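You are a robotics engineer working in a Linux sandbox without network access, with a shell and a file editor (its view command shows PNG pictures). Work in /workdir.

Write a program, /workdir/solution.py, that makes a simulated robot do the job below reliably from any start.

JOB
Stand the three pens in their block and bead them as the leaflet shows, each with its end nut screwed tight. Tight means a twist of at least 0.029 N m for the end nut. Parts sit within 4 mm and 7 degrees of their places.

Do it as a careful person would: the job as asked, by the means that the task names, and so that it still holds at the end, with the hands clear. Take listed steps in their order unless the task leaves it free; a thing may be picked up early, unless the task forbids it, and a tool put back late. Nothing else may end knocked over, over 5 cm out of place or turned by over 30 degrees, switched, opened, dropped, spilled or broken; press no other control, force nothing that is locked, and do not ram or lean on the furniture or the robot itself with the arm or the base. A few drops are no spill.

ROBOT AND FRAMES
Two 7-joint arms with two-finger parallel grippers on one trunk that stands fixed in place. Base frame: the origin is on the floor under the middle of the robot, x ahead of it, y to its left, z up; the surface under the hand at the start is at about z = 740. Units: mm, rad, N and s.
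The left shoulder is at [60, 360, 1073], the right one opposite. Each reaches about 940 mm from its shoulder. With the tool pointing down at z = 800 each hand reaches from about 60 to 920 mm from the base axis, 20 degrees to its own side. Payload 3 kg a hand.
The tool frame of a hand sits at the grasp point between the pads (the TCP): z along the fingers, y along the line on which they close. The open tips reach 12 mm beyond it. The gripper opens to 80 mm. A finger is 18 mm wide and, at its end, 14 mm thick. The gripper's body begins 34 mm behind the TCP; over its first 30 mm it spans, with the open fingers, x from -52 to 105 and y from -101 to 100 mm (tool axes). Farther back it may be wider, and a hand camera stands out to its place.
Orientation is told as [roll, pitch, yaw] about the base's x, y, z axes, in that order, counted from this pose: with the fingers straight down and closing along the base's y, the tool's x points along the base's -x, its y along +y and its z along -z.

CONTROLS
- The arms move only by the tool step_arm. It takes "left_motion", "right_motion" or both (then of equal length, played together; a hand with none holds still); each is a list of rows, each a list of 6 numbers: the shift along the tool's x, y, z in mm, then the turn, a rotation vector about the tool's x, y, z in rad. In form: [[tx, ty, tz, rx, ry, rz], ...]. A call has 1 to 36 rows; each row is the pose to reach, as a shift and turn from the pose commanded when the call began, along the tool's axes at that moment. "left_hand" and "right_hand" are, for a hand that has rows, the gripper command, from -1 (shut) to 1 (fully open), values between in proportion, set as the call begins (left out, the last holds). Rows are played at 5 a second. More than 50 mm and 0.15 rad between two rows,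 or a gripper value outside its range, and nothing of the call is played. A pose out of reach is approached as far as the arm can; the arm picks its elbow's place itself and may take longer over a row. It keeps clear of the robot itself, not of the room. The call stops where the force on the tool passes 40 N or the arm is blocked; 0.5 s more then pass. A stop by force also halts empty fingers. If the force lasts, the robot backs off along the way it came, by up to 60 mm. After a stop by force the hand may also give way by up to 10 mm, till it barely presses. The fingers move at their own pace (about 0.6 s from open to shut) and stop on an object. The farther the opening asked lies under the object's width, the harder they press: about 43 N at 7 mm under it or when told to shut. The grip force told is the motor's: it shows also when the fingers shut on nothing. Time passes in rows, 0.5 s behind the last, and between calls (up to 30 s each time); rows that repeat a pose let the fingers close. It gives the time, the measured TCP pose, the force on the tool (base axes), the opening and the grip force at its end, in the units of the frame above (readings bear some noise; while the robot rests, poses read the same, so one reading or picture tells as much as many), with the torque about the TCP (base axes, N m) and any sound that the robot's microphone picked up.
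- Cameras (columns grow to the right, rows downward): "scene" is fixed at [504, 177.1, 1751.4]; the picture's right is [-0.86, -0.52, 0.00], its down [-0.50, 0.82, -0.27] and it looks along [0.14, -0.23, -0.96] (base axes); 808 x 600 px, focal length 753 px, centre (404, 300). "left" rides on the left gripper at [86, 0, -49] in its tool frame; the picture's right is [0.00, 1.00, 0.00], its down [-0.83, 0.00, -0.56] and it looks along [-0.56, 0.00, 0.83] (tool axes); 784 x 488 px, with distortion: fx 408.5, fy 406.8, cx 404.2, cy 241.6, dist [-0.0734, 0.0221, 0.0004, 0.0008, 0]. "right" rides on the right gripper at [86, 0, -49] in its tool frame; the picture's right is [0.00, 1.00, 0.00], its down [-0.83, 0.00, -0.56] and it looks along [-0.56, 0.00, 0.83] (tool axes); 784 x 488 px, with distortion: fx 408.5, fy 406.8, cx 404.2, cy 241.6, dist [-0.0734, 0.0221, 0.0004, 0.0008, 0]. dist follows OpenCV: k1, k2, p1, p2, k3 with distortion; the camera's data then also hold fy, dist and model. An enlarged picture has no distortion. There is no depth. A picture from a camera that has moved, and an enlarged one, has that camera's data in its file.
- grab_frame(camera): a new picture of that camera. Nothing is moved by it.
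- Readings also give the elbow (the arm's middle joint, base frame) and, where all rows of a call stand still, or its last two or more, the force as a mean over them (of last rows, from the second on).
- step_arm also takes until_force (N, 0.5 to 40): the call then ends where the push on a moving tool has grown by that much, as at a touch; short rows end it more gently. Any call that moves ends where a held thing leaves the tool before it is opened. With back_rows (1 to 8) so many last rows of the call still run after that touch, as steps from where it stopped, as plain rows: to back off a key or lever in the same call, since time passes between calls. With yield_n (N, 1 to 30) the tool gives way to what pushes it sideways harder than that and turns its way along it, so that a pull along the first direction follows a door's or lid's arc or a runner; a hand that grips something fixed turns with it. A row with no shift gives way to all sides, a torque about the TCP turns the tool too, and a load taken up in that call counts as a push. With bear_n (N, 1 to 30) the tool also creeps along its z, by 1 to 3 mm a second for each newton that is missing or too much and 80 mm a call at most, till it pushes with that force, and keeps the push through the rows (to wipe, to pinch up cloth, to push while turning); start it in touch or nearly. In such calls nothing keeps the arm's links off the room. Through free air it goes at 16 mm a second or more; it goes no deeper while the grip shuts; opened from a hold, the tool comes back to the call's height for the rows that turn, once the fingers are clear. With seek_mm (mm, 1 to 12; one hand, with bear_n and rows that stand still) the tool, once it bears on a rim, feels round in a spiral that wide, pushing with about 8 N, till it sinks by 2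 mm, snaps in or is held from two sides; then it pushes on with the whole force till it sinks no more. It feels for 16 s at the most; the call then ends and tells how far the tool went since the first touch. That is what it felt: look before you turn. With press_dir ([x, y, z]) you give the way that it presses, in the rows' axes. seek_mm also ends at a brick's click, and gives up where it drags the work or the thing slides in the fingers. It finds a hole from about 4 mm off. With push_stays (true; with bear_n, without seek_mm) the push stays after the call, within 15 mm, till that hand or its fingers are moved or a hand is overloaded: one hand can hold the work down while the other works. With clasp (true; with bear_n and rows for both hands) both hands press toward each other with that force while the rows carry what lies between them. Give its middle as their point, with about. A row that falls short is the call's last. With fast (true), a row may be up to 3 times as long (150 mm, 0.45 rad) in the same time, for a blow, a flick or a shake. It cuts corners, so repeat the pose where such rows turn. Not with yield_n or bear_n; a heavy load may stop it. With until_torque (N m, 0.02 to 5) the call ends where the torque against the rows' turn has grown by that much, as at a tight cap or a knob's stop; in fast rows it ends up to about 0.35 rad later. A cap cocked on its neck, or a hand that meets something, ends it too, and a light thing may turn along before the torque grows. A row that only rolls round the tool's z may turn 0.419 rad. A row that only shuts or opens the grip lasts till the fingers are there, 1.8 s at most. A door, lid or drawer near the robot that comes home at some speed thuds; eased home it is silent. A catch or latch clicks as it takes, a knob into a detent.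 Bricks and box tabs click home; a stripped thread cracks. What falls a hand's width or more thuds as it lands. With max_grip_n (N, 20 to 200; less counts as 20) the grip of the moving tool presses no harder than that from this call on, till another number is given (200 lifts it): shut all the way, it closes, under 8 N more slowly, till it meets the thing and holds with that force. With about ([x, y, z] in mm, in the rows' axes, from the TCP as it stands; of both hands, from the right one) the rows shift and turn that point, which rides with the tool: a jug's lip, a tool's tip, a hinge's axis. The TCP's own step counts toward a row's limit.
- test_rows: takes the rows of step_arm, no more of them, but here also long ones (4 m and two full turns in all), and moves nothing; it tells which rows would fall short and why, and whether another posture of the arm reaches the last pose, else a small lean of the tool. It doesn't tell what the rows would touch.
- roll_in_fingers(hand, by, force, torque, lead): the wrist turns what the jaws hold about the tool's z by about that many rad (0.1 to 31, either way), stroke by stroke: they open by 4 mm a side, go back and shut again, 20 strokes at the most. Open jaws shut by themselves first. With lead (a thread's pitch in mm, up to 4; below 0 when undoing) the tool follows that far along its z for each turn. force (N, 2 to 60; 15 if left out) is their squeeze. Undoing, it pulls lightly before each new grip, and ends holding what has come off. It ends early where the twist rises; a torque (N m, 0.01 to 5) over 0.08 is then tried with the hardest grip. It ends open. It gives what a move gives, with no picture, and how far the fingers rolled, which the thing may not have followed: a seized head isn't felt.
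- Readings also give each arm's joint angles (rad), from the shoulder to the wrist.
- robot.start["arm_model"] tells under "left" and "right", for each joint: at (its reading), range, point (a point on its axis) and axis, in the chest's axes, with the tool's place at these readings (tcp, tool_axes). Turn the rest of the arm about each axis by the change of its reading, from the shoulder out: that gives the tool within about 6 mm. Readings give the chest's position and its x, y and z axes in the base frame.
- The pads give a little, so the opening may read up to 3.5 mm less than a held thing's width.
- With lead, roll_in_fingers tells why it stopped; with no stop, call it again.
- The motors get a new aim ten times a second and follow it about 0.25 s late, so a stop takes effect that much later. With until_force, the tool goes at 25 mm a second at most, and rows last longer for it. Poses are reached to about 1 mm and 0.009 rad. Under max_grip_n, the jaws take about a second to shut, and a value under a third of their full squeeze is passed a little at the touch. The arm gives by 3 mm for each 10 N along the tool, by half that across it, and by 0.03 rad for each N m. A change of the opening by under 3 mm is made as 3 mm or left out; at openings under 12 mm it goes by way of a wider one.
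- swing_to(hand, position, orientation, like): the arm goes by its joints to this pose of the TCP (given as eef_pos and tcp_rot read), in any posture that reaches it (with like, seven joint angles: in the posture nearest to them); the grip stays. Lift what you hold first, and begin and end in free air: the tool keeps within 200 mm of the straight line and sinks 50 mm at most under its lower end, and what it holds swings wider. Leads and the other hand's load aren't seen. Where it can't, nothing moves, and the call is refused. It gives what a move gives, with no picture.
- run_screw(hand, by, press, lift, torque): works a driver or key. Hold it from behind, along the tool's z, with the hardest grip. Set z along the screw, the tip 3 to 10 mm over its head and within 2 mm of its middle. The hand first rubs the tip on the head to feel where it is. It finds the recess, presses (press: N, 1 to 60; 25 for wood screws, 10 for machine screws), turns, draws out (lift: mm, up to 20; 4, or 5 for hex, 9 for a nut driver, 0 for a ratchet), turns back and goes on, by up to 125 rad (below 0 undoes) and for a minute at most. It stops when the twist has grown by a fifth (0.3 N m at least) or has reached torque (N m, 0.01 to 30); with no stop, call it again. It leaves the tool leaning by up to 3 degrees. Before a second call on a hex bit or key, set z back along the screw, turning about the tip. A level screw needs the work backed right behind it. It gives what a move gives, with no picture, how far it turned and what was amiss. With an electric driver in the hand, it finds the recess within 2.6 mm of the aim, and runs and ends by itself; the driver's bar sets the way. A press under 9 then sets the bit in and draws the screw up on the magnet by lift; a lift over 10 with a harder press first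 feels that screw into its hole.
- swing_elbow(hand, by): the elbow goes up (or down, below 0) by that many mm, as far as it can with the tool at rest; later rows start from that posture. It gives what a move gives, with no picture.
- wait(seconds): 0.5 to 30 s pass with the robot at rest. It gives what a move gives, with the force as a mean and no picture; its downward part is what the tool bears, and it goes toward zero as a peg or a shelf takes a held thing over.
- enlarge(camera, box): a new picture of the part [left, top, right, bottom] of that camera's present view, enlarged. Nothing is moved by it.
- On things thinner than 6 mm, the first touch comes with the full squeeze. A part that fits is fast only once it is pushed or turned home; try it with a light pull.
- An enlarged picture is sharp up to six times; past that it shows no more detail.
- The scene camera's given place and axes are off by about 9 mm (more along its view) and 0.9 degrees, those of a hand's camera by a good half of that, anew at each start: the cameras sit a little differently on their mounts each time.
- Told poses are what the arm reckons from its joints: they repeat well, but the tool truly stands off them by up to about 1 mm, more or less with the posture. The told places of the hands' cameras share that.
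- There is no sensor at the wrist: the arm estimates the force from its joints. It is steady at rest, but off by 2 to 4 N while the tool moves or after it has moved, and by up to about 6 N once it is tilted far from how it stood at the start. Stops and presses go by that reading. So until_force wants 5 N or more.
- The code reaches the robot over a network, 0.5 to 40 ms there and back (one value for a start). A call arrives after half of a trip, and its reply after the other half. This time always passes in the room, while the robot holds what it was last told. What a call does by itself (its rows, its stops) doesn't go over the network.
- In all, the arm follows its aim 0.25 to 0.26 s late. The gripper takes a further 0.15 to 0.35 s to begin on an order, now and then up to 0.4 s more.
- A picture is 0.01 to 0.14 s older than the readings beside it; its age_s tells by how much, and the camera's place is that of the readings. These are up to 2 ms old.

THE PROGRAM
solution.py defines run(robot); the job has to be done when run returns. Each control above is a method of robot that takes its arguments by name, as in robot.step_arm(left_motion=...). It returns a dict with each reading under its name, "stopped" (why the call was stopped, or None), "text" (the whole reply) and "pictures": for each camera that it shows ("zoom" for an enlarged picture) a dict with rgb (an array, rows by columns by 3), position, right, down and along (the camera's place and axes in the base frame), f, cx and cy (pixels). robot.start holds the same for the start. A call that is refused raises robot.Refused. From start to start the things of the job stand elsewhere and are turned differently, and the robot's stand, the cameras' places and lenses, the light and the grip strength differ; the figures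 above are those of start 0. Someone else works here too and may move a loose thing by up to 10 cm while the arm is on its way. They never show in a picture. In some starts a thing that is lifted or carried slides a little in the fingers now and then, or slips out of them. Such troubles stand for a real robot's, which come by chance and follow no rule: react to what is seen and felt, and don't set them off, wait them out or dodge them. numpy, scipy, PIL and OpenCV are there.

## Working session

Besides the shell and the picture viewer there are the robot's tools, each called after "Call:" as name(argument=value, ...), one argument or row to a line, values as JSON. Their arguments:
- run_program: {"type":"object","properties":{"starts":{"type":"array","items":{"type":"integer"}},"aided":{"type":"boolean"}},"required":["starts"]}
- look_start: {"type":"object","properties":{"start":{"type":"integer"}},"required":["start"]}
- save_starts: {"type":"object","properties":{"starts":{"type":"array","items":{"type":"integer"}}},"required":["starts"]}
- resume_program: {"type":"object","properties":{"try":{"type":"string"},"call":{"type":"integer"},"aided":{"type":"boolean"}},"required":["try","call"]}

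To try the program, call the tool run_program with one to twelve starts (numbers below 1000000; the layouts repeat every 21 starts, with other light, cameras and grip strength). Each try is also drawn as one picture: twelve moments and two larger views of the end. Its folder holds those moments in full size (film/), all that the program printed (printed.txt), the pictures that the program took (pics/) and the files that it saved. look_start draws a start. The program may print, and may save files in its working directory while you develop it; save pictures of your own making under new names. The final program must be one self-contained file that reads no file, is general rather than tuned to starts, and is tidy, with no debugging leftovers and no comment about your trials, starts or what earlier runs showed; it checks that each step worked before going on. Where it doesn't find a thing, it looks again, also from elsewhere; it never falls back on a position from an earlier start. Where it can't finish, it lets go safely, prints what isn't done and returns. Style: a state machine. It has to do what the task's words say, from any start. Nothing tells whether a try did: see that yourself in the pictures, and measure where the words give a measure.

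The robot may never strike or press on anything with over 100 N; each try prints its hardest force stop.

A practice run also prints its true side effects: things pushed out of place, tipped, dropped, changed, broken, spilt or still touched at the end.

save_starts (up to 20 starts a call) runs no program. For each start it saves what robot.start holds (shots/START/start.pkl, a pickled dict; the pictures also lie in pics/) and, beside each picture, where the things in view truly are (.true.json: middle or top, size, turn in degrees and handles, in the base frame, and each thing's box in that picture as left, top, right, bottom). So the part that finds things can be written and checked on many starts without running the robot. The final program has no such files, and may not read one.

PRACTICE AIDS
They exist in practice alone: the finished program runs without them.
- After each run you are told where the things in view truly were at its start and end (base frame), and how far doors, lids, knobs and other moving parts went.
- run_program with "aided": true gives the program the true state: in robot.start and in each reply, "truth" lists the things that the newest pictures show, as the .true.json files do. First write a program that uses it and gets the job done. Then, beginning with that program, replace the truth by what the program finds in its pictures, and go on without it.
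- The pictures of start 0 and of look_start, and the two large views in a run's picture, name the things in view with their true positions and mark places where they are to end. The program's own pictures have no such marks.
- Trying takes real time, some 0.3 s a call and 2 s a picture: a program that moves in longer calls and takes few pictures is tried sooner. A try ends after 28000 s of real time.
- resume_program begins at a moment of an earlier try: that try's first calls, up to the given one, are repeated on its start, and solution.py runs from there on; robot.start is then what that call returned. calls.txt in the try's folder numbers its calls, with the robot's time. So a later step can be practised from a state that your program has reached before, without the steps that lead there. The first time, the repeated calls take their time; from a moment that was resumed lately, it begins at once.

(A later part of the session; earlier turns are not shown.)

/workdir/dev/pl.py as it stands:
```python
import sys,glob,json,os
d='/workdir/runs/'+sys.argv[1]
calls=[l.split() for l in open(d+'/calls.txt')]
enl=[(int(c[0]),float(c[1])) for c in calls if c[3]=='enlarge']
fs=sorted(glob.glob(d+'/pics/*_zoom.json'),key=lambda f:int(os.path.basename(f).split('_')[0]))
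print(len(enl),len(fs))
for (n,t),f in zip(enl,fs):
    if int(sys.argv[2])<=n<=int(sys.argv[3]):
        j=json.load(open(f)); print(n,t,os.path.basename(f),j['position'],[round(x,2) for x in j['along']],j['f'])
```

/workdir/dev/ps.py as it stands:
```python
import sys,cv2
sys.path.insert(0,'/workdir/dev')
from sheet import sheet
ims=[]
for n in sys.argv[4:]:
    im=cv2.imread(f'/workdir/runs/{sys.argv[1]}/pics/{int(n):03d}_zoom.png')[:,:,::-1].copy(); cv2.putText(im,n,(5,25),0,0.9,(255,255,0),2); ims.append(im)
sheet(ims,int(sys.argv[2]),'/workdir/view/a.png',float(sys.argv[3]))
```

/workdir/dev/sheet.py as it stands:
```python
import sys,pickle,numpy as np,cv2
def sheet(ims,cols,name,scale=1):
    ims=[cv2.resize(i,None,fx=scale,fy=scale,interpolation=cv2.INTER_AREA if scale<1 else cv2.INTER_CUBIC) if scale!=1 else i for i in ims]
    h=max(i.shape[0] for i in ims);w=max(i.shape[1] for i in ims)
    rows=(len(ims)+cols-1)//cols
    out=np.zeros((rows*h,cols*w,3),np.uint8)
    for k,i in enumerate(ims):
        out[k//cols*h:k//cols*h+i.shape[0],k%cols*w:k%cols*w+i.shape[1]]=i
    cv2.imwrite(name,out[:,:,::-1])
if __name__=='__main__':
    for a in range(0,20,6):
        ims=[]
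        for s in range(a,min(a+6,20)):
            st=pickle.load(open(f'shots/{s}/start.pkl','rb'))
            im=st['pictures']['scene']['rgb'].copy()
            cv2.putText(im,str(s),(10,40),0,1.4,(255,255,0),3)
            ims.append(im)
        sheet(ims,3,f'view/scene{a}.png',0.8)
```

View /workdir/runs/064_start195/film.png

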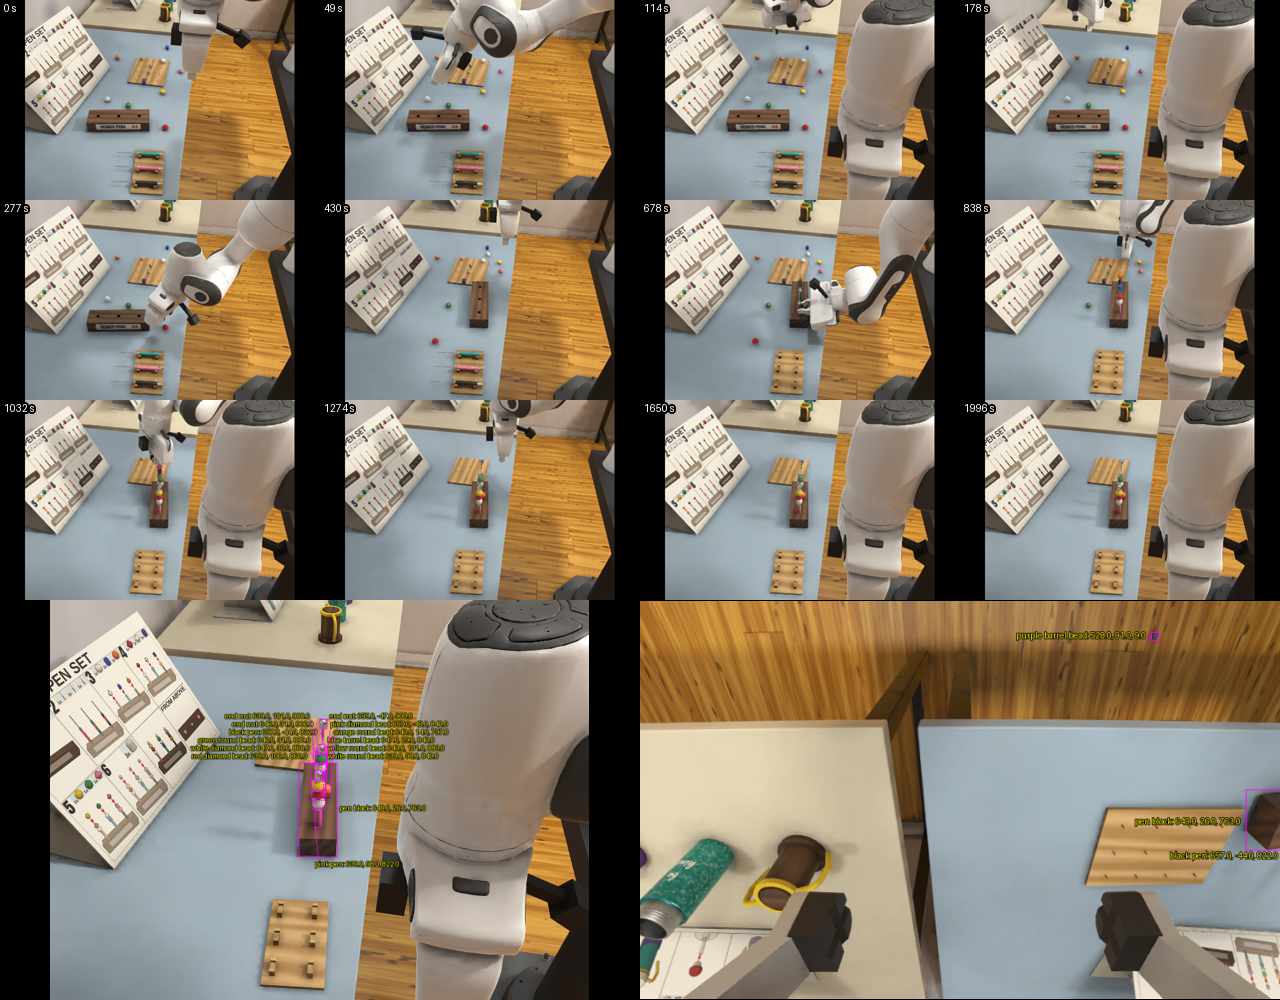

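```bash
cd /workdir && cat src/g_job.py
```

```text
# ----------------------------------------------------------------------------------------- the state machine

SURVEYS = ((640, 0, 10), (730, 50, 25), (560, -40, 0), (680, -20, 18))     # x, sideways shift and tilt of the hand
CALIBRATION = ((180, 0, 290, 110), (180, 0, 290, -110), (180, 25, 240, 0), (180, -20, 250, 0), (240, 0, 250, 60),
               (120, 0, 250, -60), (70, 10, 250, 50), (20, 30, 250, -50), (-70, 10, 250, 0))    # see calibrate
WOOD_TINT = np.array([1.0, 0.0, -1.0])
LEAFLET_SLOPE, LEAFLET_HEIGHT = 2.0, 220.0
AGREEMENT = {"round": 0.6, "diamond": 0.6, "barrel": 0.55, "nut": 0.48, "pen": 0.45, "block": 0.55, "stacked": 0.37}
MOST_SETBACKS, MOST_MOVES, MOST_LEEWAY = 20, 10, 9
STROKE, STROKES, STROKE_START, PITCH, TWIST = 4.8, 7, -3.35, 0.35, 0.05


class Job:
    """Each state is a method that does one step, checks it and returns the next state."""

    def __init__(self, robot):
        self.robot = robot
        self.left, self.right = self.arms = Arm(robot, "left"), Arm(robot, "right")
        self.table = Table(*self.arms)
        self.overview = []                          # the pictures of the latest survey
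        self.grasp, self.purpose = None, None       # what is being fetched, and the state that it is for
        self.board_seen = 0.0                       # how well the board showed before a part was taken off it
        self.setbacks, self.misses = 0, 0

    def run(self, state):
        while state:
            try:
                state = state()
            except (Setback, self.robot.Refused) as trouble:
                print(f"Setback in {state.__name__}: {trouble}")
                self.setbacks += 1
                state = self.recover if self.setbacks <= MOST_SETBACKS else self.finish

    # ------------------------------------------------------------------------------------------ looking

    def use(self, arm):
        """Gets the other arm out of the way."""
        self.table.other(arm).park()
        return arm

    def study(self, points, distance, margin, tilts=(0, 15, -12), azimuths=None):
        """Two close pictures of some points."""
        arm, p, R = self.table.vantage(np.atleast_2d(points).mean(axis=0), distance, tilts, azimuths)
        self.use(arm).travel(p - WIDE_BASE * R[:, 1], R)
        return arm.stereo(p, R, WIDE_BASE, points, margin)

    def fit_block(self, views):
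        block = self.table.block
        turns = [turn(UP * angle) @ block.R for angle in sorted(np.arange(-0.1, 0.11, 0.025), key=abs)]
        p, R, agreement = locate(SHAPES["block"], views, block.p, turns, (12, 12, 0), [3, 3, 3, 0, 0, 0.05])
        if agreement < AGREEMENT["block"]:
            raise Setback("the block is not where it was")
        block.p, block.R = p, R

    def measure_block(self):
        """Finds the block's exact pose and, while it is empty, which side has the label."""
        block, approach = self.table.block, self.table.approach()
        corners = block.p + SHAPES["block"].corners @ block.R.T
        views = self.study(corners, 290, 20, (0, -12, 10), (approach + 180, approach))
        self.fit_block(views)
        if not any(pen.placed for pen in self.table.pens):
            facing = np.sign((views[0].eye - block.p) @ block.R[:, 1])
            side = block.p + cuboid(range(-40, 41, 4), (32 * facing,), range(16, 31, 2)) @ block.R.T
            labelled = np.mean([coloured(view.colours(side), "pale") for view in views]) > 0.25
            if labelled == (facing > 0):
                block.R = turn(UP * np.pi) @ block.R

    def identify_parts(self, spot, wanted, sightings):
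        """Looks closely at a spot for one of some parts of a colour, and shares out all sightings among them anew."""
        try:
            views = self.study(spot, 270, 26)
        except OutOfSight:
            return
        sightings.append({})
        known = [part.p for part in self.table.loose(self.table.parts) if part.colour == wanted[0].colour]
        for kind in {part.kind for part in wanted}:
            p, R, agreement = recognise(kind, views, spot)
            hovers = (SHAPES[kind].solids[0] @ R[2]).min() + p[2] - self.table.floor_under(p) > 9
            new = not hovers and all(norm(p - place) > 8 for place in known)
            if agreement > AGREEMENT[kind] and has_colour(views, p, wanted[0].colour) and new:
                sightings[-1][kind] = (self.find_hole(views, p, R) if kind == "round" else (p, R)) + (agreement,)
        nothing = (None, np.eye(3), 0.0)
        choices = [[sighting.get(part.kind, nothing) for part, sighting in zip(wanted, order)]
                   for order in itertools.permutations(sightings + [{}] * len(wanted), len(wanted))]
        for part, pose in zip(wanted, max(choices, key=lambda poses: sum(pose[2] for pose in poses))):
            part.p, part.R = pose[:2]

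    def search(self, parts, share_of, radius):
        """Keeps those parts that still show at their places, and looks closely at the other spots for the rest."""
        table, tasks = self.table, []
        for colour in sorted({part.colour for part in parts}):
            alike, share = [part for part in parts if part.colour == colour], share_of(colour) * table.free
            for part in table.loose(alike):
                off = norm(GRID - part.p[:2])
                if any(off[cell_of(spot)] < 10 for spot in find_spots(share * (off < 30), radius, 0.2)):
                    share = share * (off > radius + 4)
                else:
                    part.p = None
            wanted, sightings = [part for part in alike if part.p is None], []
            tasks += [(max(rank + 1 - len(wanted), 0), -spot[1], spot, wanted, sightings)
                      for rank, spot in enumerate(find_spots(share, radius, 0.2))]
        for _, _, spot, wanted, sightings in sorted(tasks, key=lambda task: task[:2]):
            known = [part.p[:2] for part in table.loose(parts)]
            if any(part.p is None for part in wanted) and all(norm(spot - place) > radius + 6 for place in known):
                self.identify_parts(at_height(spot, TABLE + 13), wanted, sightings)
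        for part in table.loose(parts):
            table.free &= norm(GRID - part.p[:2]) > 15

    def find_hole(self, views, p, R):
        """The pose of a round bead, which is looked at from other sides till its hole is in plain view."""
        for turned in (0, 90, 45):
            if max(abs(unit(view.eye - p) @ R[:, 2]) for view in views) > 0.55:
                break
            try:
                sides = azimuth_of(R[:, 2]) + turned + np.r_[0, 30, -30, 180, 150, -150]
                views = self.study(p, 230, 22, azimuths=list(sides))
            except OutOfSight:
                continue
            p, R, _ = recognise("round", views, p)
        return p, R

    def identify_pen(self, pen, centre, azimuth):
        """Looks closely at a pen whose barrel is about at a place, either way round; once handled, it may slope."""
        sides = 180 + wrapped(2 * azimuth) / 2 + np.r_[0, 180, 35, -35, 145, -145, 90, -90]    # best along the pen
        try:
            views = self.study(centre + np.outer((-105, 105), heading(azimuth)), 290, 15, azimuths=list(sides))
        except OutOfSight:
            return
        found, propped = [], pen.moves > 0 or self.misses > 0
        slopes, rise = (sorted(np.arange(-4, 5) * 0.12, key=abs), 10) if propped else ([0], 0)
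        for way in (azimuth, azimuth + 180):
            turns = [pointing(heading(way + off) + slope * UP) for slope in slopes for off in (0, -2, 2, -4, 4, -7, 7)]
            found.append(locate(SHAPES["pen"], views, centre + rise * UP - 50 * heading(way), turns,
                                (13 + rise / 2, 13 + rise / 2, 8 + rise), [3, 3, 4, 0.05, 0.05, 0.05]))
        for p, R, agreement in sorted(found, key=lambda pose: pose[2]):
            if agreement > AGREEMENT["pen"] and has_colour(views, p + 45 * R[:, 2], pen.colour):
                pen.p, pen.R = p, R

    def sight(self, pen, views, count, pieces):
        """Measures a standing pen by its topmost pieces and the hole that it leans in. Returns whether they show."""
        seat = self.table.seat(pen)
        p, R, agreement = locate(pen.shape(count, pieces), views, seat, LEANS, (7, 7, 2), [1, 1, 1, 0.015, 0.015, 0])
        if agreement > AGREEMENT["pen"]:
            top = p + PEN_LENGTH * R[:, 2]
            pen.R = pointing(unit(top - seat - HOLE_DEPTH * UP))
            pen.p = top - PEN_LENGTH * pen.axis
        return agreement > AGREEMENT["pen"]

    def shows_on(self, pen, layer, views):
        """Whether a pen's bead or nut shows in its place."""
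        part, place = pen.parts[layer], pen.point(SEATS[layer])
        p, _, agreement = locate(SHAPES[part.kind], views, place, [pen.R], (4, 4, 3), [2, 2, 2, 0, 0, 0])
        return agreement > AGREEMENT["stacked"] and has_colour(views, p, part.colour)

    def review(self, pen):
        """Looks from the side whether a pen stands in its hole and which of its parts are on it."""
        seat, approach = self.table.seat(pen), self.table.approach()
        views = self.study(seat + np.outer((45, 165), UP), 210, 15, (-25, -12),
                           [approach + turned for turned in (180, 215, 145, 0, 35, -35)])
        believed = sum(part.placed for part in pen.parts)
        counts = sorted(range(5), key=lambda count: abs(count - believed - 0.1))
        pen.placed = has_colour(views, seat + 66 * UP, pen.colour) and any(self.sight(pen, views, n, 5) for n in counts)
        for layer, part in enumerate(pen.parts):
            part.placed = pen.placed and self.shows_on(pen, layer, views)
        pen.tight &= pen.parts[3].placed

    def agreement_of(self, thing, arm):
        """How well the block or the board shows in its place."""
        return match(SHAPES[thing.kind], [arm.look()], thing.p, [thing.R], (3, 3, 0), 1.0)[2]

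    def in_hand(self, grasp):
        """How far the held thing seems to have slid in the tool frame, its axes there, and the agreement."""
        arm, shape = grasp.arm, grasp.shape
        p, R = grasp.place + arm.R @ grasp.bias, arm.R @ grasp.axes
        views = [arm.look(p + shape.corners @ R.T, 8)]
        spread = [2, 2, 2.6] if grasp.thing.kind == "pen" else [0.3, 0.3, 2.6]
        q, Q, agreement = locate(shape, views, p, [R], (0, 0, 7), np.r_[spread, 0.15 * np.abs(arm.R[:, 1])])
        return (q - p + (Q - R) @ shape.middle) @ arm.R, arm.R.T @ Q, agreement

    def check_hold(self, grasp):
        """Makes sure that the thing is still in the fingers, and notes where it has slid to."""
        self.check_width(grasp.arm, grasp.thing, grasp.width)
        if grasp.shape:
            slid, axes, agreement = self.in_hand(grasp)
            astray = self.purpose == self.thread and norm(slid) > 3     # one picture can't tell which way it is off
            if astray or agreement < AGREEMENT[grasp.thing.kind] - 0.15:
                raise Setback(f"the {grasp.thing} does not sit well in the fingers")
            if norm(slid) > 1.0:
                grasp.offset = grasp.offset + slid
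            if norm(axes[:, 2] - grasp.axes[:, 2]) > 0.04:
                grasp.offset, grasp.axes = grasp.offset + (grasp.axes - axes) @ grasp.shape.middle, axes

    def check_width(self, arm, thing, width):
        if not holds(arm, width):
            raise Setback(f"the {thing} is not between the fingers")

    # ------------------------------------------------------------------------------------------- moving

    def carry(self, grasp, p, R):
        """Takes a held thing to above or below a pose, as low as the way allows, so that it could not fall far."""
        arm, balls = grasp.arm, self.table.obstacles(grasp.thing)
        rises, ceiling = ((15, np.inf), SWING_Z) if is_level(R) else ((15, 60, np.inf), SAFE_Z)
        levels = [min(arm.p[2] + rise, ceiling) for rise in rises]
        courses = arm.courses(p, R) if is_level(R) == is_level(arm.R) else ()
        way = next(filter(None, (low_way(arm, course, balls, levels) for course in courses)), None)
        if way is None:
            arm.travel(at_height(p, SAFE_Z), R)
        stride = 60 if grasp.thing.kind == "pen" else np.inf        # a pen that slides may be left hanging by its rod
        for goal in way or ():
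            for place, axes in poses_between((arm.p, arm.R), goal, int(norm(goal[0] - arm.p) / stride) + 2):
                if not arm.is_at(place, axes):
                    arm.go(place, axes, pace=22)
                self.check_width(arm, grasp.thing, grasp.width)

    def lower(self, grasp, p, R):
        """Carries the held thing to a pose, lowers it till it touches and lets it go."""
        arm, thing = grasp.arm, grasp.thing
        if not arm.is_at(at_height(p, arm.p[2]), R):
            self.carry(grasp, p, R)
        arm.go(p + 14 * UP, R, until_force=20)
        arm.move(p, R, until_force=7, pace=3)
        thing.p, thing.R = grasp.place, arm.R @ grasp.axes
        self.let_go(arm)

    def put_back(self, arm):
        """Returns what a hand still carries to the place that it was taken from."""
        grasp = arm.load
        if grasp:
            arm.play(np.zeros((3, 6)))
            if holds(arm, grasp.width):
                R = grasp.R if isinstance(grasp.thing, Part) else grasp.thing.R @ grasp.axes.T
                self.lower(grasp, grasp.thing.p - R @ grasp.offset, R)
            grasp.thing.p, arm.load = None, None

    def put_down(self, arm):
        """Lowers what a hand carries onto whatever lies under it."""
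        if arm.load:
            arm.move(at_height(arm.p, TABLE + 12), until_force=7, pace=5)

    def grip_barrel(self, pen):
        """The left hand grips a standing pen's barrel from the side and sets it upright."""
        left, seat, (p, R) = self.left, self.table.seat(pen), self.table.holding_pose(pen)
        standby = p - STANDBY * R[:, 2] + 25 * UP
        if not is_level(left.R):
            self.use(left).travel(standby - 30 * R[:, 1], R)
        left.grip(30)
        views = left.stereo(standby, R, 30, seat + np.outer((40, 160), UP))
        if not self.sight(pen, views, sum(part.placed for part in pen.parts), 5):
            raise Setback(f"the {pen} is not where it was")
        lean, pivot = pointing(pen.axis), pen.point(HOLE_DEPTH - 10)
        upright = pivot + p - seat - (HOLE_DEPTH - 10) * UP
        leaning = pivot + lean @ (upright - pivot)
        left.go(leaning - 40 * R[:, 2], lean @ R)
        left.go(leaning, lean @ R, pace=10)
        left.settle(leaning)
        left.grip(0, max_grip_n=25)
        self.check_width(left, pen, WIDTH["pen"])
        left.go(upright, R, pace=1, rest=1)

    def slide_block(self, arm, shift):
        """Shifts a hand that holds the block along the table, lets go and checks that the block has followed."""
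        block, start, arm.load = self.table.block, arm.p, None
        arm.move(start + shift, pace=2.5, rest=1, until_force=25)
        block.p = block.p + at_height(arm.p - start, 0)
< truncated lines 267-391 >
...     return self.errand(grasp, self.set_down)
        if table.site[0] is not block.p:
            footprint = balls_of("block", *table.site)
            in_the_way = [part for part in parts if gap_on_table(part.balls(), footprint) < 5]
            return self.errand(self.first_to_move(in_the_way or [block]), self.set_down)
        pens = sorted(table.loose(table.from_the_right()), key=lambda pen: not any(table.grasps(pen)))
        if pens or parts:
            return self.errand_for(*pens, *parts)
        return self.check_all if all(pen.tight for pen in table.pens) else self.hold_pen

    def errand_for(self, thing, *others):
        """Sets out to bring a pen or part to its place or, where it can't be gripped for that, to make room."""
        table = self.table
        grasp = table.threading_grasp(thing) if isinstance(thing, Part) else next(table.grasps(thing), None)
        if grasp and isinstance(thing, Part):
            return self.errand(grasp, self.thread)
        if grasp:
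            clearing = self.first_to_move(table.under_hand(grasp, *grasp.pose(table.seat(thing), table.approach())))
            return self.errand(clearing, self.set_down) if clearing else self.errand(grasp, self.insert)
        grasp = self.first_to_move([thing] + [other for other in others if room_at(thing.anchor, other.balls()) < 38])
        if grasp is None and thing.leeway < MOST_LEEWAY:
            thing.leeway += 3
            return self.choose
        if grasp is None and isinstance(thing, Part) and table.behind_block(thing):
            thing.leeway = 0
            return self.draw_block
        if grasp is None:
            thing.p = None                          # so that it is looked at afresh
        return self.errand(grasp, self.set_down)

    def first_to_move(self, things):
        """A grasp for the first of some things that can be put in a better place, or None."""
        grasps = (self.table.moving_grasp(thing) for thing in things if thing.moves < MOST_MOVES)
        return next(filter(None, grasps), None)

    def errand(self, grasp, purpose):
        if grasp is None:
            raise Setback("there is no way to take hold of the next thing")
        self.grasp, self.purpose = grasp, purpose
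        return self.fetch

    def prise(self):
        """Tips a wedged bead off its peg by closing the fingers between the bead's top and the next peg."""
        bead = next(filter(self.table.wedged, self.table.loose(self.table.parts)))
        if bead.moves >= MOST_MOVES:
            print(f"The {bead} stays stuck on the board.")
            return self.finish
        arm, p, R, span = self.table.prising(bead)
        bead.p, bead.moves = None, bead.moves + 1
        self.use(arm).grip(span + 9)
        arm.travel(p + 20 * UP, R)
        arm.settle(p + 20 * UP)
        if not arm.move(p - 8 * UP, R, until_force=8, pace=1.5) or arm.p[2] > p[2] + 3:
            raise Setback(f"the fingers did not get down beside the {bead}")
        for opening in span - np.array([6, 11, 15, 19, 23]):
            arm.play(np.tile([0, 0, 0.5, 0, 0, 0], (4, 1)), opening, max_grip_n=200)
            if opening < span - 10 and arm.width < opening + 2:
                break
        arm.move(arm.p + LIFT * UP, pace=8)
        self.let_go(arm)
        return self.survey

    def fetch(self):
        """Hovers over a thing, checks that it is still there, and grips it."""
        plan, arm, thing = self.grasp, self.grasp.arm, self.grasp.thing
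        shape = SHAPES[thing.kind]
        self.use(arm).grip(plan.opening)
        arm.travel(plan.p + (150 if thing.kind == "block" else HOVER) * UP, plan.R)
        p, thing.p = thing.p, None
        if in_sight(p + thing.R @ shape.middle, arm.p, arm.R, self.table.obstacles()):
            views = [arm.look(p + shape.corners @ thing.R.T, 14)]
            p, _, agreement = locate(shape, views, p, [thing.R], (12, 12, 0), [2, 2, 0.3, 0, 0, 0])
            if agreement < AGREEMENT[thing.kind] - 0.05:
                raise Setback(f"the {thing} is not where it was")
        goal = p - plan.R @ plan.offset
        arm.go(goal + LIFT * UP, plan.R, rest=1)
        on_board = isinstance(thing, Part) and self.table.floor_under(p) > TABLE
        self.board_seen = self.agreement_of(self.table.board, arm) if on_board else 0
        hindered = arm.move(goal, plan.R, until_force=10) and arm.p[2] > goal[2] + 2.5
        if not hindered:
            arm.settle(goal)
            arm.grip(0, max_grip_n=25 if isinstance(thing, Part) else 200)
        if hindered or not holds(arm, plan.width):
            arm.shunned += [(plan.p, plan.R)] * (thing.kind != "block")
            raise Setback(f"the fingers did not get hold of the {thing}")
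        thing.p, thing.moves = p, thing.moves + 1
        self.grasp = arm.load = Grasp(arm, thing, arm.p, arm.R)
        self.grasp.offset[1] = 0
        return self.purpose if self.purpose == self.drag_block else self.lift

    def lift(self):
        """Notes how the thing sits in the fingers, lifts it and checks that it alone has come up."""
        grasp, arm, thing = self.grasp, self.grasp.arm, self.grasp.thing
        if grasp.shape:
            slid, _, agreement = self.in_hand(grasp)
            if agreement > AGREEMENT[thing.kind] and thing.kind == "pen":
                grasp.offset += slid
            elif agreement > AGREEMENT[thing.kind] and norm(slid) < 3:
                grasp.bias = slid
        arm.go(grasp.p + LIFT * UP, pace=4 if self.board_seen else 15, rest=1)
        if self.board_seen > 0.3 and self.agreement_of(self.table.board, arm) < 0.7 * self.board_seen:
            raise Setback(f"the board comes up with the {thing}")
        self.check_hold(grasp)
        return self.purpose

    def set_down(self):
        """Sets the held thing down in a better place and looks how it has come to lie."""
        grasp, thing = self.grasp, self.grasp.thing
        pose = self.table.setting_down(grasp)
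        if pose is None:
            raise Setback(f"there is no room for the {thing}")
        self.lower(grasp, *pose)
        if thing.kind == "block":
            thing.p, thing.R = at_height(thing.p, TABLE), turn(UP * np.radians(azimuth_of(thing.R[:, 0])))
            self.measure_block()
        elif thing.kind == "pen":
            centre, thing.p = thing.point(50), None
            self.identify_pen(thing, at_height(centre, TABLE + 10), azimuth_of(thing.axis))
        else:
            spot, thing.p = thing.p, None
            self.identify_parts(spot, [thing], [])
        return self.survey if thing.p is None else self.choose

    def insert(self):
        """Turns the held pen upright and stands it in its hole; where the tip meets the block, it tries beside."""
        grasp, arm, pen, table = self.grasp, self.grasp.arm, self.grasp.thing, self.table
        approach = table.approach()
        for p, R in table.turning_poses(grasp):
            if arm.is_at(p, arm.R):
                arm.swing(p, R)
            else:
                self.carry(grasp, p, R)
                arm.go(p, R)
        p, R = grasp.pose(table.seat(pen) + (HOLE_DEPTH + 20) * UP - 25 * heading(approach), approach)
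        self.carry(grasp, p, R)
        arm.go(p, R, rest=1)
        if self.agreement_of(table.block, arm) < AGREEMENT["block"] - 0.15:
            raise Setback("the block is not where it was")
        mouth = table.seat(pen) + HOLE_DEPTH * UP
        for shift in (0, 0, 5, -5):
            self.check_hold(grasp)
            arm.go(*grasp.pose(mouth + 20 * UP, approach))
            p, R = grasp.pose(mouth + 4 * UP + shift * heading(approach), approach)
            arm.go(p, R)
            arm.settle(p)
            if arm.move(p - (4 + INSERT_DEPTH) * UP, R, until_force=7, pace=4) and grasp.place[2] < mouth[2] - 6:
                if arm.move(p - (4 + INSERT_DEPTH) * UP, R, until_force=6, pace=3):     # the barrel rests on the rim
                    arm.play(np.zeros((3, 6)), bear_n=9, seek_mm=2, press_dir=(-UP @ arm.R).tolist())
            if mouth[2] - grasp.place[2] > INSERT_DEPTH - 6:
                break
            arm.go(at_height(arm.p, p[2] + 16), pace=8, rest=1)
        else:
            raise Setback(f"the {pen} does not go into its hole")
        pen.p = None
        arm.grip(grasp.opening)
        arm.move(arm.p + 12 * UP)
        self.let_go(arm)
        views = arm.stereo(at_height(arm.p, mouth[2] + 66), arm.R, NARROW_BASE, None)
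        self.fit_block(views)
        pen.placed = has_colour(views, table.seat(pen) + 63 * UP, pen.colour) and self.sight(pen, views, 0, 2)
        if not pen.placed:
            raise Setback(f"the {pen} does not stand in its hole")
        print(f"The {pen} stands.")
        return self.choose

    def thread(self):
        """Takes the held bead or nut over its pen's rod, lowers it along the rod and lets it go."""
        grasp, arm, part = self.grasp, self.grasp.arm, self.grasp.thing
        pen, layer, half = part.pen, part.layer, HALF_HEIGHT[part.kind]
        for attempt in range(3):
            azimuth = self.table.threading_azimuth(grasp)
            if azimuth is None or abs(grasp.upright_tilt) > 45:
                return self.set_down
            p, R = grasp.viewing_pose(self.table.seat(pen), azimuth)
            self.carry(grasp, p - NARROW_BASE * R[:, 1], R)
            span = self.table.seat(pen) + np.outer((SEATS[layer] - 30, PEN_LENGTH), UP)
            if not self.sight(pen, arm.stereo(p, R, NARROW_BASE, span, 14), layer, 2):
                raise Setback(f"the rod of the {pen} is not where it was")
            self.check_hold(grasp)
            arm.go(*grasp.pose(pen.point(PEN_LENGTH + half + 14), azimuth))
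            p, R = grasp.pose(pen.point(PEN_LENGTH + half + 3), azimuth)
            arm.go(p, R)
            arm.settle(p)
            end, _ = grasp.pose(pen.point(part.release), azimuth)
            stopped = arm.move(end, R, until_force=7, pace=1.5 if part.kind == "nut" else 4)
            if not stopped or grasp.place[2] - pen.point(PEN_LENGTH)[2] < (7 if part.kind == "nut" else -5):
                break
            lowest = arm.p
            arm.go(lowest + 12 * UP, rest=1)
            if layer and not self.shows_on(pen, layer - 1, [arm.look(pen.point(SEATS[layer - 1]), 22)]):
                arm.go(lowest + UP, pace=3)         # the pen came along, so the part is on its rod after all
                break
            arm.go(p + 15 * UP)
        else:
            raise Setback(f"the {part} does not go onto the rod")
        part.p = None
        self.let_go(arm)
        part.placed = self.shows_on(pen, layer, [arm.look(pen.point(SEATS[layer]), 22)])
        if not part.placed:
            raise Setback(f"the {part} does not show on the {pen}")
        print(f"The {part} is on the {pen}.")
        return self.choose

    def drag_block(self):
        """Slides the empty block, held by an end, to where a hand can lift it."""
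        shift = self.table.dragging(self.grasp)
        if shift is None:
            raise Setback("there is no room for the block")
        self.slide_block(self.grasp.arm, shift)
        return self.survey

    def draw_block(self):
        """Draws the block by its middle pen toward the robot, away from a part that no hand can get at."""
        self.grip_barrel(self.table.pens[1])
        self.left.grip(0, max_grip_n=200)           # in a light grip the block would tip instead of sliding
        self.slide_block(self.left, -DRAW * heading(self.table.approach()))
        return self.survey

    def hold_pen(self):
        """The left hand holds the next pen whose nut is loose."""
        self.grip_barrel(self.table.next_to_tighten())
        return self.tighten

    def tighten(self):
        """The right hand runs the nut down in long strokes, then turns it till the twist is reached."""
        pen, right = self.table.next_to_tighten(), self.right
        nut = self.table.seat(pen) + SEATS[3] * UP
        R = tool(azimuth_of(nut - right.shoulder))
        p = nut + 46 * UP + 25 * R[:, 1]
        right.grip(22)
        right.travel(p + NARROW_BASE * R[:, 1], R)
        nut, _, agreement = locate(SHAPES["nut"], right.stereo(p, R, -NARROW_BASE, nut, 20), nut, [np.eye(3)],
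                                   (7, 7, 3), [2, 2, 1.5, 0, 0, 0])
        if agreement < AGREEMENT["nut"] - 0.05:
            raise Setback(f"the nut does not show on the {pen}")
        right.go(nut + 40 * UP, R)
        right.roll(STROKE_START - right.joints[6])
        level = tool(attitude(right.R)[0])
        right.go(nut + 6.5 * UP, level, pace=10)
        right.settle(nut + 6.5 * UP)
        for stroke in range(STROKES):
            right.grip(0, max_grip_n=20)
            self.check_width(right, pen.parts[3], WIDTH["nut"])
            if stroke == 0:
                right.play([[0, 0, 1, 0, 0, 0]])
            right.roll(STROKE)
            right.grip(22)
            right.roll(-STROKE if stroke < STROKES - 1 else -STROKE / 2)
        for _ in range(8):
            reply = right.read(self.robot.roll_in_fingers(hand="right", by=6.3, force=15, torque=TWIST, lead=PITCH))
            if "twist" in (reply["stopped"] or "") and reply["fingers rolled"] < 0.5:
                break
        else:
            raise Setback(f"the nut on the {pen} does not get tight")
        pen.tight = True
        print(f"The nut on the {pen} is tight.")
        right.go(at_height(right.p, SWING_Z - 20))
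        self.let_go(self.left)
        return self.choose

    def check_all(self):
        """Looks at each pen once more."""
        for pen in self.table.pens:
            self.review(pen)
        if not all(part.placed for part in self.table.parts):
            raise Setback("not all of the parts show on the pens")
        return self.finish

    def recover(self):
        """Frees the hands and has the table surveyed again."""
        for arm in (self.right, self.left):
            self.put_back(arm)
            self.let_go(arm)
            arm.park()
        return self.survey

    def finish(self):
        """Takes the hands clear and tells what is not done."""
        steps = (self.put_back, self.put_down, self.let_go, Arm.park)
        for arm, step in itertools.product((self.right, self.left), steps):
            try:
                step(arm)
            except (Setback, self.robot.Refused) as trouble:
                print(f"While leaving: {trouble}")
        undone = []
        for pen in self.table.pens:
            lacking = ", ".join(str(part) for part in pen.parts if not part.placed)
            if not pen.placed or lacking or not pen.tight:
                fault = "does not stand" if not pen.placed else f"lacks its {lacking}" if lacking else "has a loose nut"
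                undone.append(f"the {pen} {fault}")
        print("Not done: " + "; ".join(undone) if undone else "The three pens are beaded and their nuts are tight.")


def run(robot):
    job = Job(robot)
    job.run(job.survey)
```

```bash
cd /workdir && head -5 runs/064_start195/calls.txt; python3 dev/pl.py 064_start195 480 1100 | awk '{print $1,$2,$3,$4,$5,$6}' | column -c 200 | head -80
```

```text
1 2.2 s step_arm
2 4.1 s step_arm
3 4.1 s enlarge
4 6.0 s step_arm
5 6.0 s enlargebash: column: command not found
```

```bash
cd /workdir && sed -n 262,395p src/g_job.py
```

```text
    def slide_block(self, arm, shift):
        """Shifts a hand that holds the block along the table, lets go and checks that the block has followed."""
        block, start, arm.load = self.table.block, arm.p, None
        arm.move(start + shift, pace=2.5, rest=1, until_force=25)
        block.p = block.p + at_height(arm.p - start, 0)
        self.let_go(arm)
        self.measure_block()

    def let_go(self, arm):
        """Opens the fingers and takes them clear of what they held."""
        opening = arm.load.opening if arm.load else min(arm.width + 14, 80)
        arm.load = None
        arm.grip(opening)
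        if is_level(arm.R):
            arm.move(arm.p - STANDBY * heading(attitude(arm.R)[0]), pace=20)
        elif arm.p[2] < SAFE_Z:
            arm.move(at_height(arm.p, SAFE_Z + 5), rest=1)

    # ------------------------------------------------------------------------------------------- states

    def survey(self):
        """Pictures of the whole table; after a miss, from other places."""
        x, shift, tilt = SURVEYS[self.misses % len(SURVEYS)]
        self.overview = []
        for arm in (self.right, self.left):
            self.use(arm).grip(80)
            views = []
            for y in (380, 220, 60):
                arm.travel(arm.aloft(np.array([x, arm.sign * (y + shift), 1060.0]), tool(180, tilt)), tool(180, tilt))
                views.append(arm.look())
            arm.gains = balance(views)
            self.overview += views
        return self.find_fixtures

    def find_fixtures(self):
        """Finds the table's top, the leaflet, the block, the board and the cradle."""
        table, level = self.table, Chart(self.overview, TABLE + 4)
        top = main_hull(level.share("table") > 0.5, 14)
        table.inside = depth_in(top)
        paper = main_hull(top & (level.share("pale") - level.share("table") > 0.4), 14)
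        behind = CELL * np.cumsum(np.cumsum(paper, axis=0) > 0, axis=0)
        slope = np.dstack([GRID, TABLE + LEAFLET_SLOPE * behind, np.full_like(behind, 6)])[::3, ::6]
        table.leaflet = slope[(slope[..., 2] > TABLE) & (slope[..., 2] < TABLE + LEAFLET_HEIGHT)]
        table.free = top & (depth_in(behind == 0) > 14)
        dark, light = Chart(self.overview, TABLE + 32).share("dark wood"), level.share("light wood")
        free = table.free.copy()
        for thing, share, size in ((table.block, dark, BLOCK_SIZE), (table.board, light, BOARD_SIZE),
                                   (table.cradle, light, CRADLE_SIZE)):
            centre, azimuth, score = find_bar(share * free, *size[:2], 20)
            azimuth = azimuth_of(thing.R[:, 0]) + wrapped(2 * (azimuth - azimuth_of(thing.R[:, 0]))) / 2
            thing.p, thing.R = at_height(centre, TABLE) if score > 0.3 else None, turn(UP * np.radians(azimuth))
            free &= ~thing.covers(GRID, size + 20)
        if table.block.p is None or table.board.p is None:
            return self.miss("the block or the board")
        return self.find_pens if self.left.calibrated and self.right.calibrated else self.calibrate

    def calibrate(self):
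        """Finds how each camera sits on its hand, from pictures all around the block or the board."""
        for arm, thing in ((self.left, self.table.block), (self.right, self.table.board)):
            shape, views = SHAPES[thing.kind], []
            centre = thing.p + shape.middle
            for turned, tilt, distance, shift in CALIBRATION * (not arm.calibrated):
                R = tool(azimuth_of(centre - arm.shoulder) + turned, tilt)
                p = arm.aim(centre, R, distance) + shift * R[:, 1]
                if fits(arm, p, R, 80, self.table.obstacles(), 20):
                    self.use(arm).travel(p, R)
                    views.append(arm.look())
            if views:
                share = fit(shape, views, thing.p, thing.R, [10, 10, 1.5, 0, 0, 0.1], (16, 12, 8, 5, 3, 2, 1.4, 1, 1),
                            WOOD_TINT, calibrate=True)[2]
                arm.calibrated = share > 0.66 - 0.06 * min(self.setbacks, 3)    # a soft lens never agrees well
            if not arm.calibrated:
                arm.mount = np.zeros(7)
                raise Setback(f"the pictures of the {thing} do not agree")
        return self.find_fixtures

    def find_pens(self):
        """Measures the board, the cradle and the block, and finds the pens."""
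        table, chart = self.table, Chart(self.overview, TABLE + 14)
        for tray in table.loose([table.board, table.cradle]):
            tray.p, tray.R, _ = fit(SHAPES[tray.kind], self.overview, tray.p, tray.R, [5, 5, 0, 0, 0, 0.1],
                                    (8, 5, 3, 2), WOOD_TINT)
        self.measure_block()
        table.free &= (table.inside > 10) & ~table.block.covers(GRID, BLOCK_SIZE + 10)
        for pen in table.pens:
            if pen.moves:
                self.review(pen)
            if not pen.placed:
                centre, azimuth, score = find_bar(chart.share(pen.colour) * table.free, 62, 11, 12)
                pen.p = None
                if score > 0.3:
                    self.identify_pen(pen, at_height(centre, TABLE + 14), azimuth)
                if pen.p is None:
                    return self.miss(f"the {pen}")
                table.free &= distance_to_line(GRID, pen.p[:2], pen.point(PEN_LENGTH)[:2]) > 12
        if not any(pen.moves for pen in table.pens) and sum(pen.axis for pen in table.pens) @ table.cradle.R[:, 1] < 0:
            table.cradle.R = turn(UP * np.pi) @ table.cradle.R
        return self.find_parts

    def find_parts(self):
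        """Finds the beads by their colours, then the nuts and any bead in the shade as things that stand out."""
        chart, unplaced = Chart(self.overview, TABLE + 14), [part for part in self.table.parts if not part.placed]
        beads, odd = [part for part in unplaced if part.kind != "nut"], chart.seen - chart.share("table", "wood")
        self.search(beads, chart.share, 8)
        self.search([part for part in unplaced if part.kind == "nut"], lambda colour: odd, 5)
        self.search([bead for bead in beads if bead.p is None], lambda colour: odd, 8)
        missing = [f"the {part}" for part in unplaced if part.p is None]
        if missing:
            return self.miss(", ".join(missing))
        self.misses = 0
        return self.choose

    def miss(self, what):
        print(f"Not found: {what}")
        self.misses += 1
        return self.survey if self.misses < 2 * len(SURVEYS) else self.finish

    def choose(self):
        """Picks the next step: first room is made, then the pens and their parts follow in the leaflet's order."""
        table, block, parts = self.table, self.table.block, self.table.loose(self.table.parts)
        table.site = (block.p, block.R) if any(pen.placed for pen in table.pens) else table.choose_site()
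        if table.site is None:
            grasps = (grasp for grasp in table.grasps(block, spare=True) if table.dragging(grasp) is not None)
            return self.errand(next(grasps, None) if block.moves < MOST_MOVES else None, self.drag_block)
        if any(map(table.wedged, parts)):
            return self.prise
        awkward = [part for part in parts if part.moves < MOST_MOVES and not table.threading_grasp(part, table.site)]
        grasp = self.first_to_move(awkward) or self.first_to_move(sum(map(table.blocking, awkward), []))
        if grasp:
            return self.errand(grasp, self.set_down)
        if table.site[0] is not block.p:
            footprint = balls_of("block", *table.site)
            in_the_way = [part for part in parts if gap_on_table(part.balls(), footprint) < 5]
            return self.errand(self.first_to_move(in_the_way or [block]), self.set_down)
```

```bash
cd /workdir && python3 dev/pl.py 064_start195 480 1100 | awk '{printf "%s:%s:%s(%d,%d,%d) ", $1,$2,substr($3,1,3),substr($4,2),$5,$6} END{print ""}' | fold -w 200
```

```text
468:468:(0,0,0) 484:624.0:532(740,317,845) 491:630.8:540(742,317,791) 493:632.2:542(741,317,821) 511:652.7:560(583,87,959) 512:652.8:561(583,87,959) 524:682.5:574(524,122,947) 526:683.8:576(537,32,947
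) 534:700.1:584(591,-267,866) 536:701.1:586(591,-268,839) 540:705.7:590(592,-266,810) 542:708.1:592(592,-267,840) 543:708.2:593(592,-267,840) 548:714.9:599(600,8,983) 550:716.3:601(547,80,986) 551:716
.9:602(547,80,986) 558:724.4:609(569,40,988) 561:730.6:612(595,-377,857) 567:736.7:618(595,-376,802) 569:738.1:620(595,-376,832) 575:746.6:626(605,-56,986) 577:748.0:628(556,19,986) 578:748.4:629(556,
18,986) 586:756.8:638(575,-21,988) 591:763.7:643(825,-336,821) 596:768.8:648(826,-337,764) 598:770.0:650(826,-337,794) 603:776.7:655(581,-135,943) 605:778.0:657(539,-55,944) 606:778.5:658(539,-55,944)
 614:788.3:666(568,-90,948) 621:800.3:674(681,240,858) 628:808.0:681(681,241,801) 630:810.0:683(681,239,831) 635:815.9:688(545,88,983) 637:817.2:690(584,169,986) 638:817.6:691(584,169,986) 645:825.1:6
98(559,133,988) 651:834.9:704(581,-339,857) 657:841.4:711(580,-338,802) 659:842.8:713(580,-339,832) 665:850.7:719(605,-55,986) 667:852.0:721(556,19,985) 668:852.5:722(556,19,985) 676:860.9:730(573,-20
,988) 680:867.5:734(756,-187,865) 682:868.5:736(755,-186,840) 686:873.4:740(756,-185,810) 688:875.8:742(756,-186,840) 689:875.8:743(756,-186,840) 694:881.4:748(607,-120,983) 696:882.9:751(565,-41,985)
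 697:883.3:752(565,-41,985) 705:891.7:760(582,-84,988) 708:896.0:763(522,-302,856) 714:902.5:769(520,-302,801) 716:903.9:771(520,-302,831) 722:912.0:777(601,9,986) 724:913.3:779(547,79,985) 725:913.7:
780(547,79,985) 733:921.6:788(568,44,989) 740:932.3:796(713,-7,874) 745:937.4:801(712,-9,820) 747:938.6:803(712,-8,851) 752:944.6:808(574,16,1001) 754:946.1:810(619,95,1000) 755:946.5:811(619,95,1000)
 763:954.1:819(580,68,1005) 769:962.7:825(507,-235,856) 774:968.1:830(508,-236,802) 776:969.5:832(508,-235,832) 781:974.9:837(608,-120,983) 783:976.2:839(565,-41,986) 784:976.6:840(565,-41,986) 790:98
2.4:847(582,-83,988) 795:989.6:852(706,-254,864) 797:990.6:854(706,-255,839) 802:995.7:859(706,-254,810) 804:998.0:861(707,-254,840) 805:998.1:862(707,-254,840) 810:1004.0:867(599,6,979) 812:1005.3:86
9(543,79,982) 813:1005.7:870(543,78,982) 821:1012.8:878(568,47,985) 824:1016.9:881(645,-242,864) 826:1017.9:883(645,-242,840) 832:1024.4:889(645,-242,809) 834:1026.8:891(644,-241,840) 835:1026.8:892(6
44,-241,840) 841:1033.4:899(600,-58,980) 843:1034.7:901(550,15,978) 844:1035.2:902(550,14,978) 852:1042.4:910(570,-18,982) 855:1046.2:913(693,-268,865) 857:1047.2:915(691,-267,839) 862:1052.3:920(692,
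-267,810) 864:1054.7:922(692,-267,839) 865:1054.7:923(692,-267,839) 870:1060.4:928(606,-122,983) 872:1061.8:930(565,-41,984) 873:1062.2:931(565,-41,984) 882:1070.1:940(585,-82,988) 888:1079.3:946(531,
-30,932) 890:1080.5:948(540,-90,932) 900:1094.6:959(563,-380,1122) 902:1096.2:961(562,-220,1122) 904:1098.0:963(562,-60,1122) 909:1104.6:968(564,380,1122) 911:1106.4:970(564,220,1122) 913:1108.1:972(5
63,60,1122) 915:1112.2:974(502,-61,1003) 917:1113.9:976(480,56,1003) 919:1115.6:978(470,10,959) 921:1117.1:980(452,129,960) 923:1119.8:982(479,-58,960) 925:1122.1:984(462,60,959) 931:1131.2:990(487,-1
28,959) 933:1132.7:992(472,-9,959) 939:1143.9:998(682,185,976) 941:1146.2:100(798,147,975) 946:1152.6:100(683,185,975) 948:1154.3:100(798,147,976) 953:1159.9:101(684,185,975) 955:1161.5:101(799,147,97
5) 959:1165.2:101(691,169,976) 961:1166.7:102(805,129,975) 966:1172.4:102(690,169,975) 968:1174.1:102(804,130,976) 973:1179.8:103(690,169,975) 975:1182.1:103(803,130,976) 980:1188.7:104(563,229,975) 9
82:1190.1:104(665,290,976) 986:1194.0:104(562,229,976) 988:1195.7:104(667,290,975) 992:1200.0:105(563,229,975) 994:1201.5:105(665,290,975) 1001:1213.4:106(627,-426,1140) 1003:1215.0:106(626,-275,1139)
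 1005:1216.5:106(602,-136,1140) 1010:1224.0:107(628,424,1140) 1012:1225.7:107(626,275,1140) 1014:1227.4:107(602,136,1141) 1017:1232.5:107(499,-62,1002) 1019:1234.1:108(479,56,1003) 1021:1235.8:108(469
,10,959) 1023:1237.3:108(452,129,959) 1025:1239.8:108(480,-59,960) 1027:1241.4:108(463,60,960) 1033:1249.3:109(489,-128,959) 1035:1250.9:109(472,-9,960) 1039:1257.3:110(472,-341,1107) 1041:1259.0:110(
472,-179,1108) 1043:1260.7:110(472,-20,1108) 1047:1267.0:110(473,339,1109) 1049:1268.5:111(473,180,1108) 1051:1270.2:111(474,20,1109) 1053:1274.5:111(504,-61,1003) 1055:1276.0:111(483,56,1002) 1057:12
77.7:111(470,9,959) 1059:1279.2:112(452,130,959) 1061:1281.8:112(479,-58,959) 1063:1283.3:112(462,60,959) 1069:1292.3:113(489,-128,958) 1071:1293.9:113(471,-8,960) 1076:1303.2:113(809,-189,975) 1078:1
304.7:114(694,-221,975) 1085:1316.0:114(605,46,976) 1087:1317.3:114(654,155,975) 1091:1321.2:115(605,46,977) 1093:1322.8:115(653,155,976) 1097:1327.0:115(605,45,976) 1099:1328.7:116(654,156,976) 
```

```bash
cd /workdir && python3 dev/ps.py 064_start195 4 0.42 655 657 658 666 748 751 752 760 837 839 840 847 928 930 940 946
```

```text
(no output)
```

View /workdir/view/a.png

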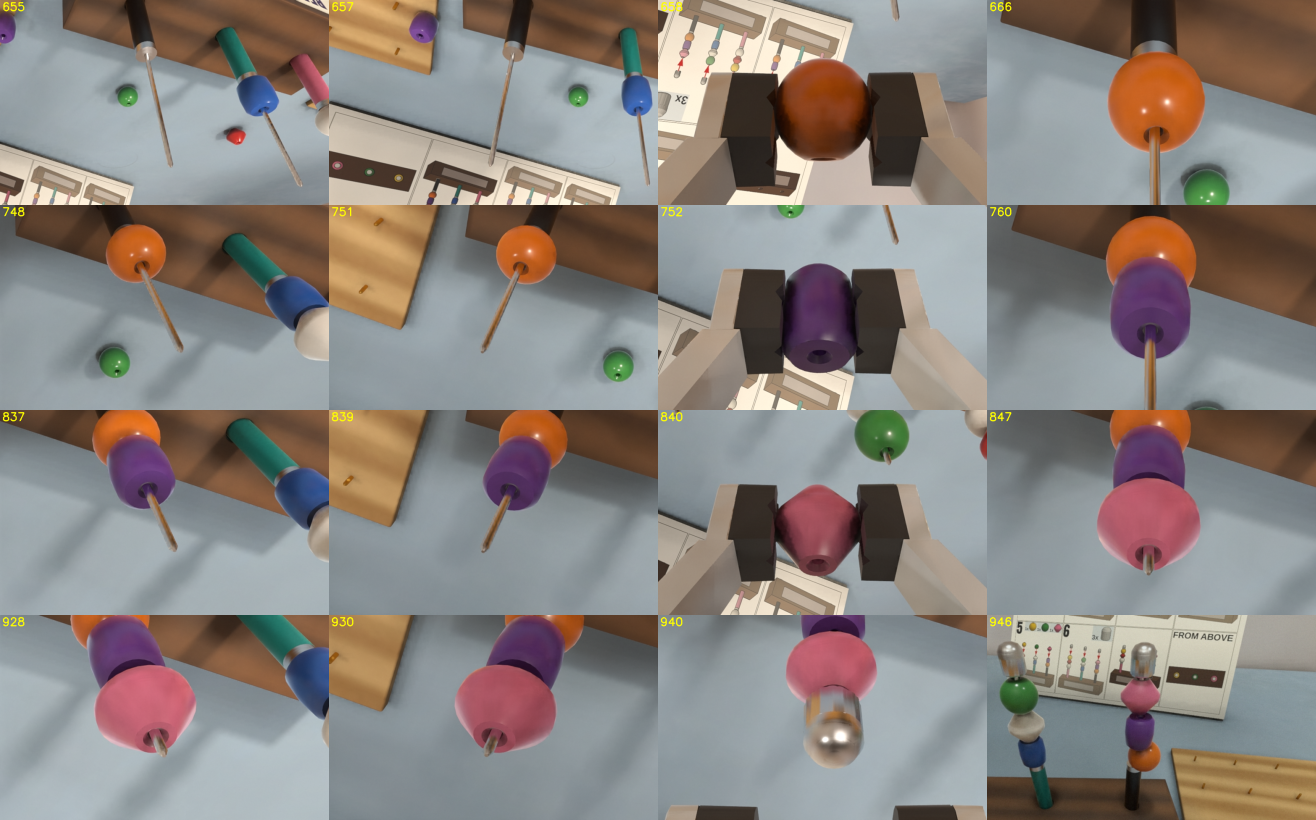

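```bash
cd /workdir && python3 dev/ps.py 064_start195 3 0.6 946 948 982 984 990 992; sed -n 862,902p runs/064_start195/calls.txt | tr '\n' ';'
```

```text
862 1052.3 s enlarge;863 1054.6 s step_arm;864 1054.7 s enlarge;865 1054.7 s enlarge;866 1055.5 s step_arm;867 1057.2 s step_arm;868 1058.9 s step_arm;869 1060.4 s step_arm;870 1060.4 s enlarge;871 1061.7 s step_arm;872 1061.8 s enlarge;873 1062.2 s enlarge;874 1063.1 s step_arm;875 1063.8 s step_arm;876 1064.7 s step_arm;877 1065.7 s step_arm;878 1066.6 s step_arm;879 1068.1 s step_arm;880 1069.2 s step_arm;881 1070.1 s step_arm;882 1070.1 s enlarge;883 1071.1 s step_arm;884 1073.3 s swing_to;885 1074.3 s step_arm;886 1077.6 s swing_to;887 1079.3 s step_arm;888 1079.3 s enlarge;889 1080.5 s step_arm;890 1080.5 s enlarge;891 1082.3 s step_arm;892 1083.6 s step_arm;893 1084.9 s step_arm;894 1086.2 s step_arm;895 1087.3 s step_arm;896 1090.5 s swing_to;897 1091.4 s step_arm;898 1092.9 s step_arm;899 1094.6 s step_arm;900 1094.6 s enlarge;901 1096.2 s step_arm;902 1096.2 s enlarge;
```

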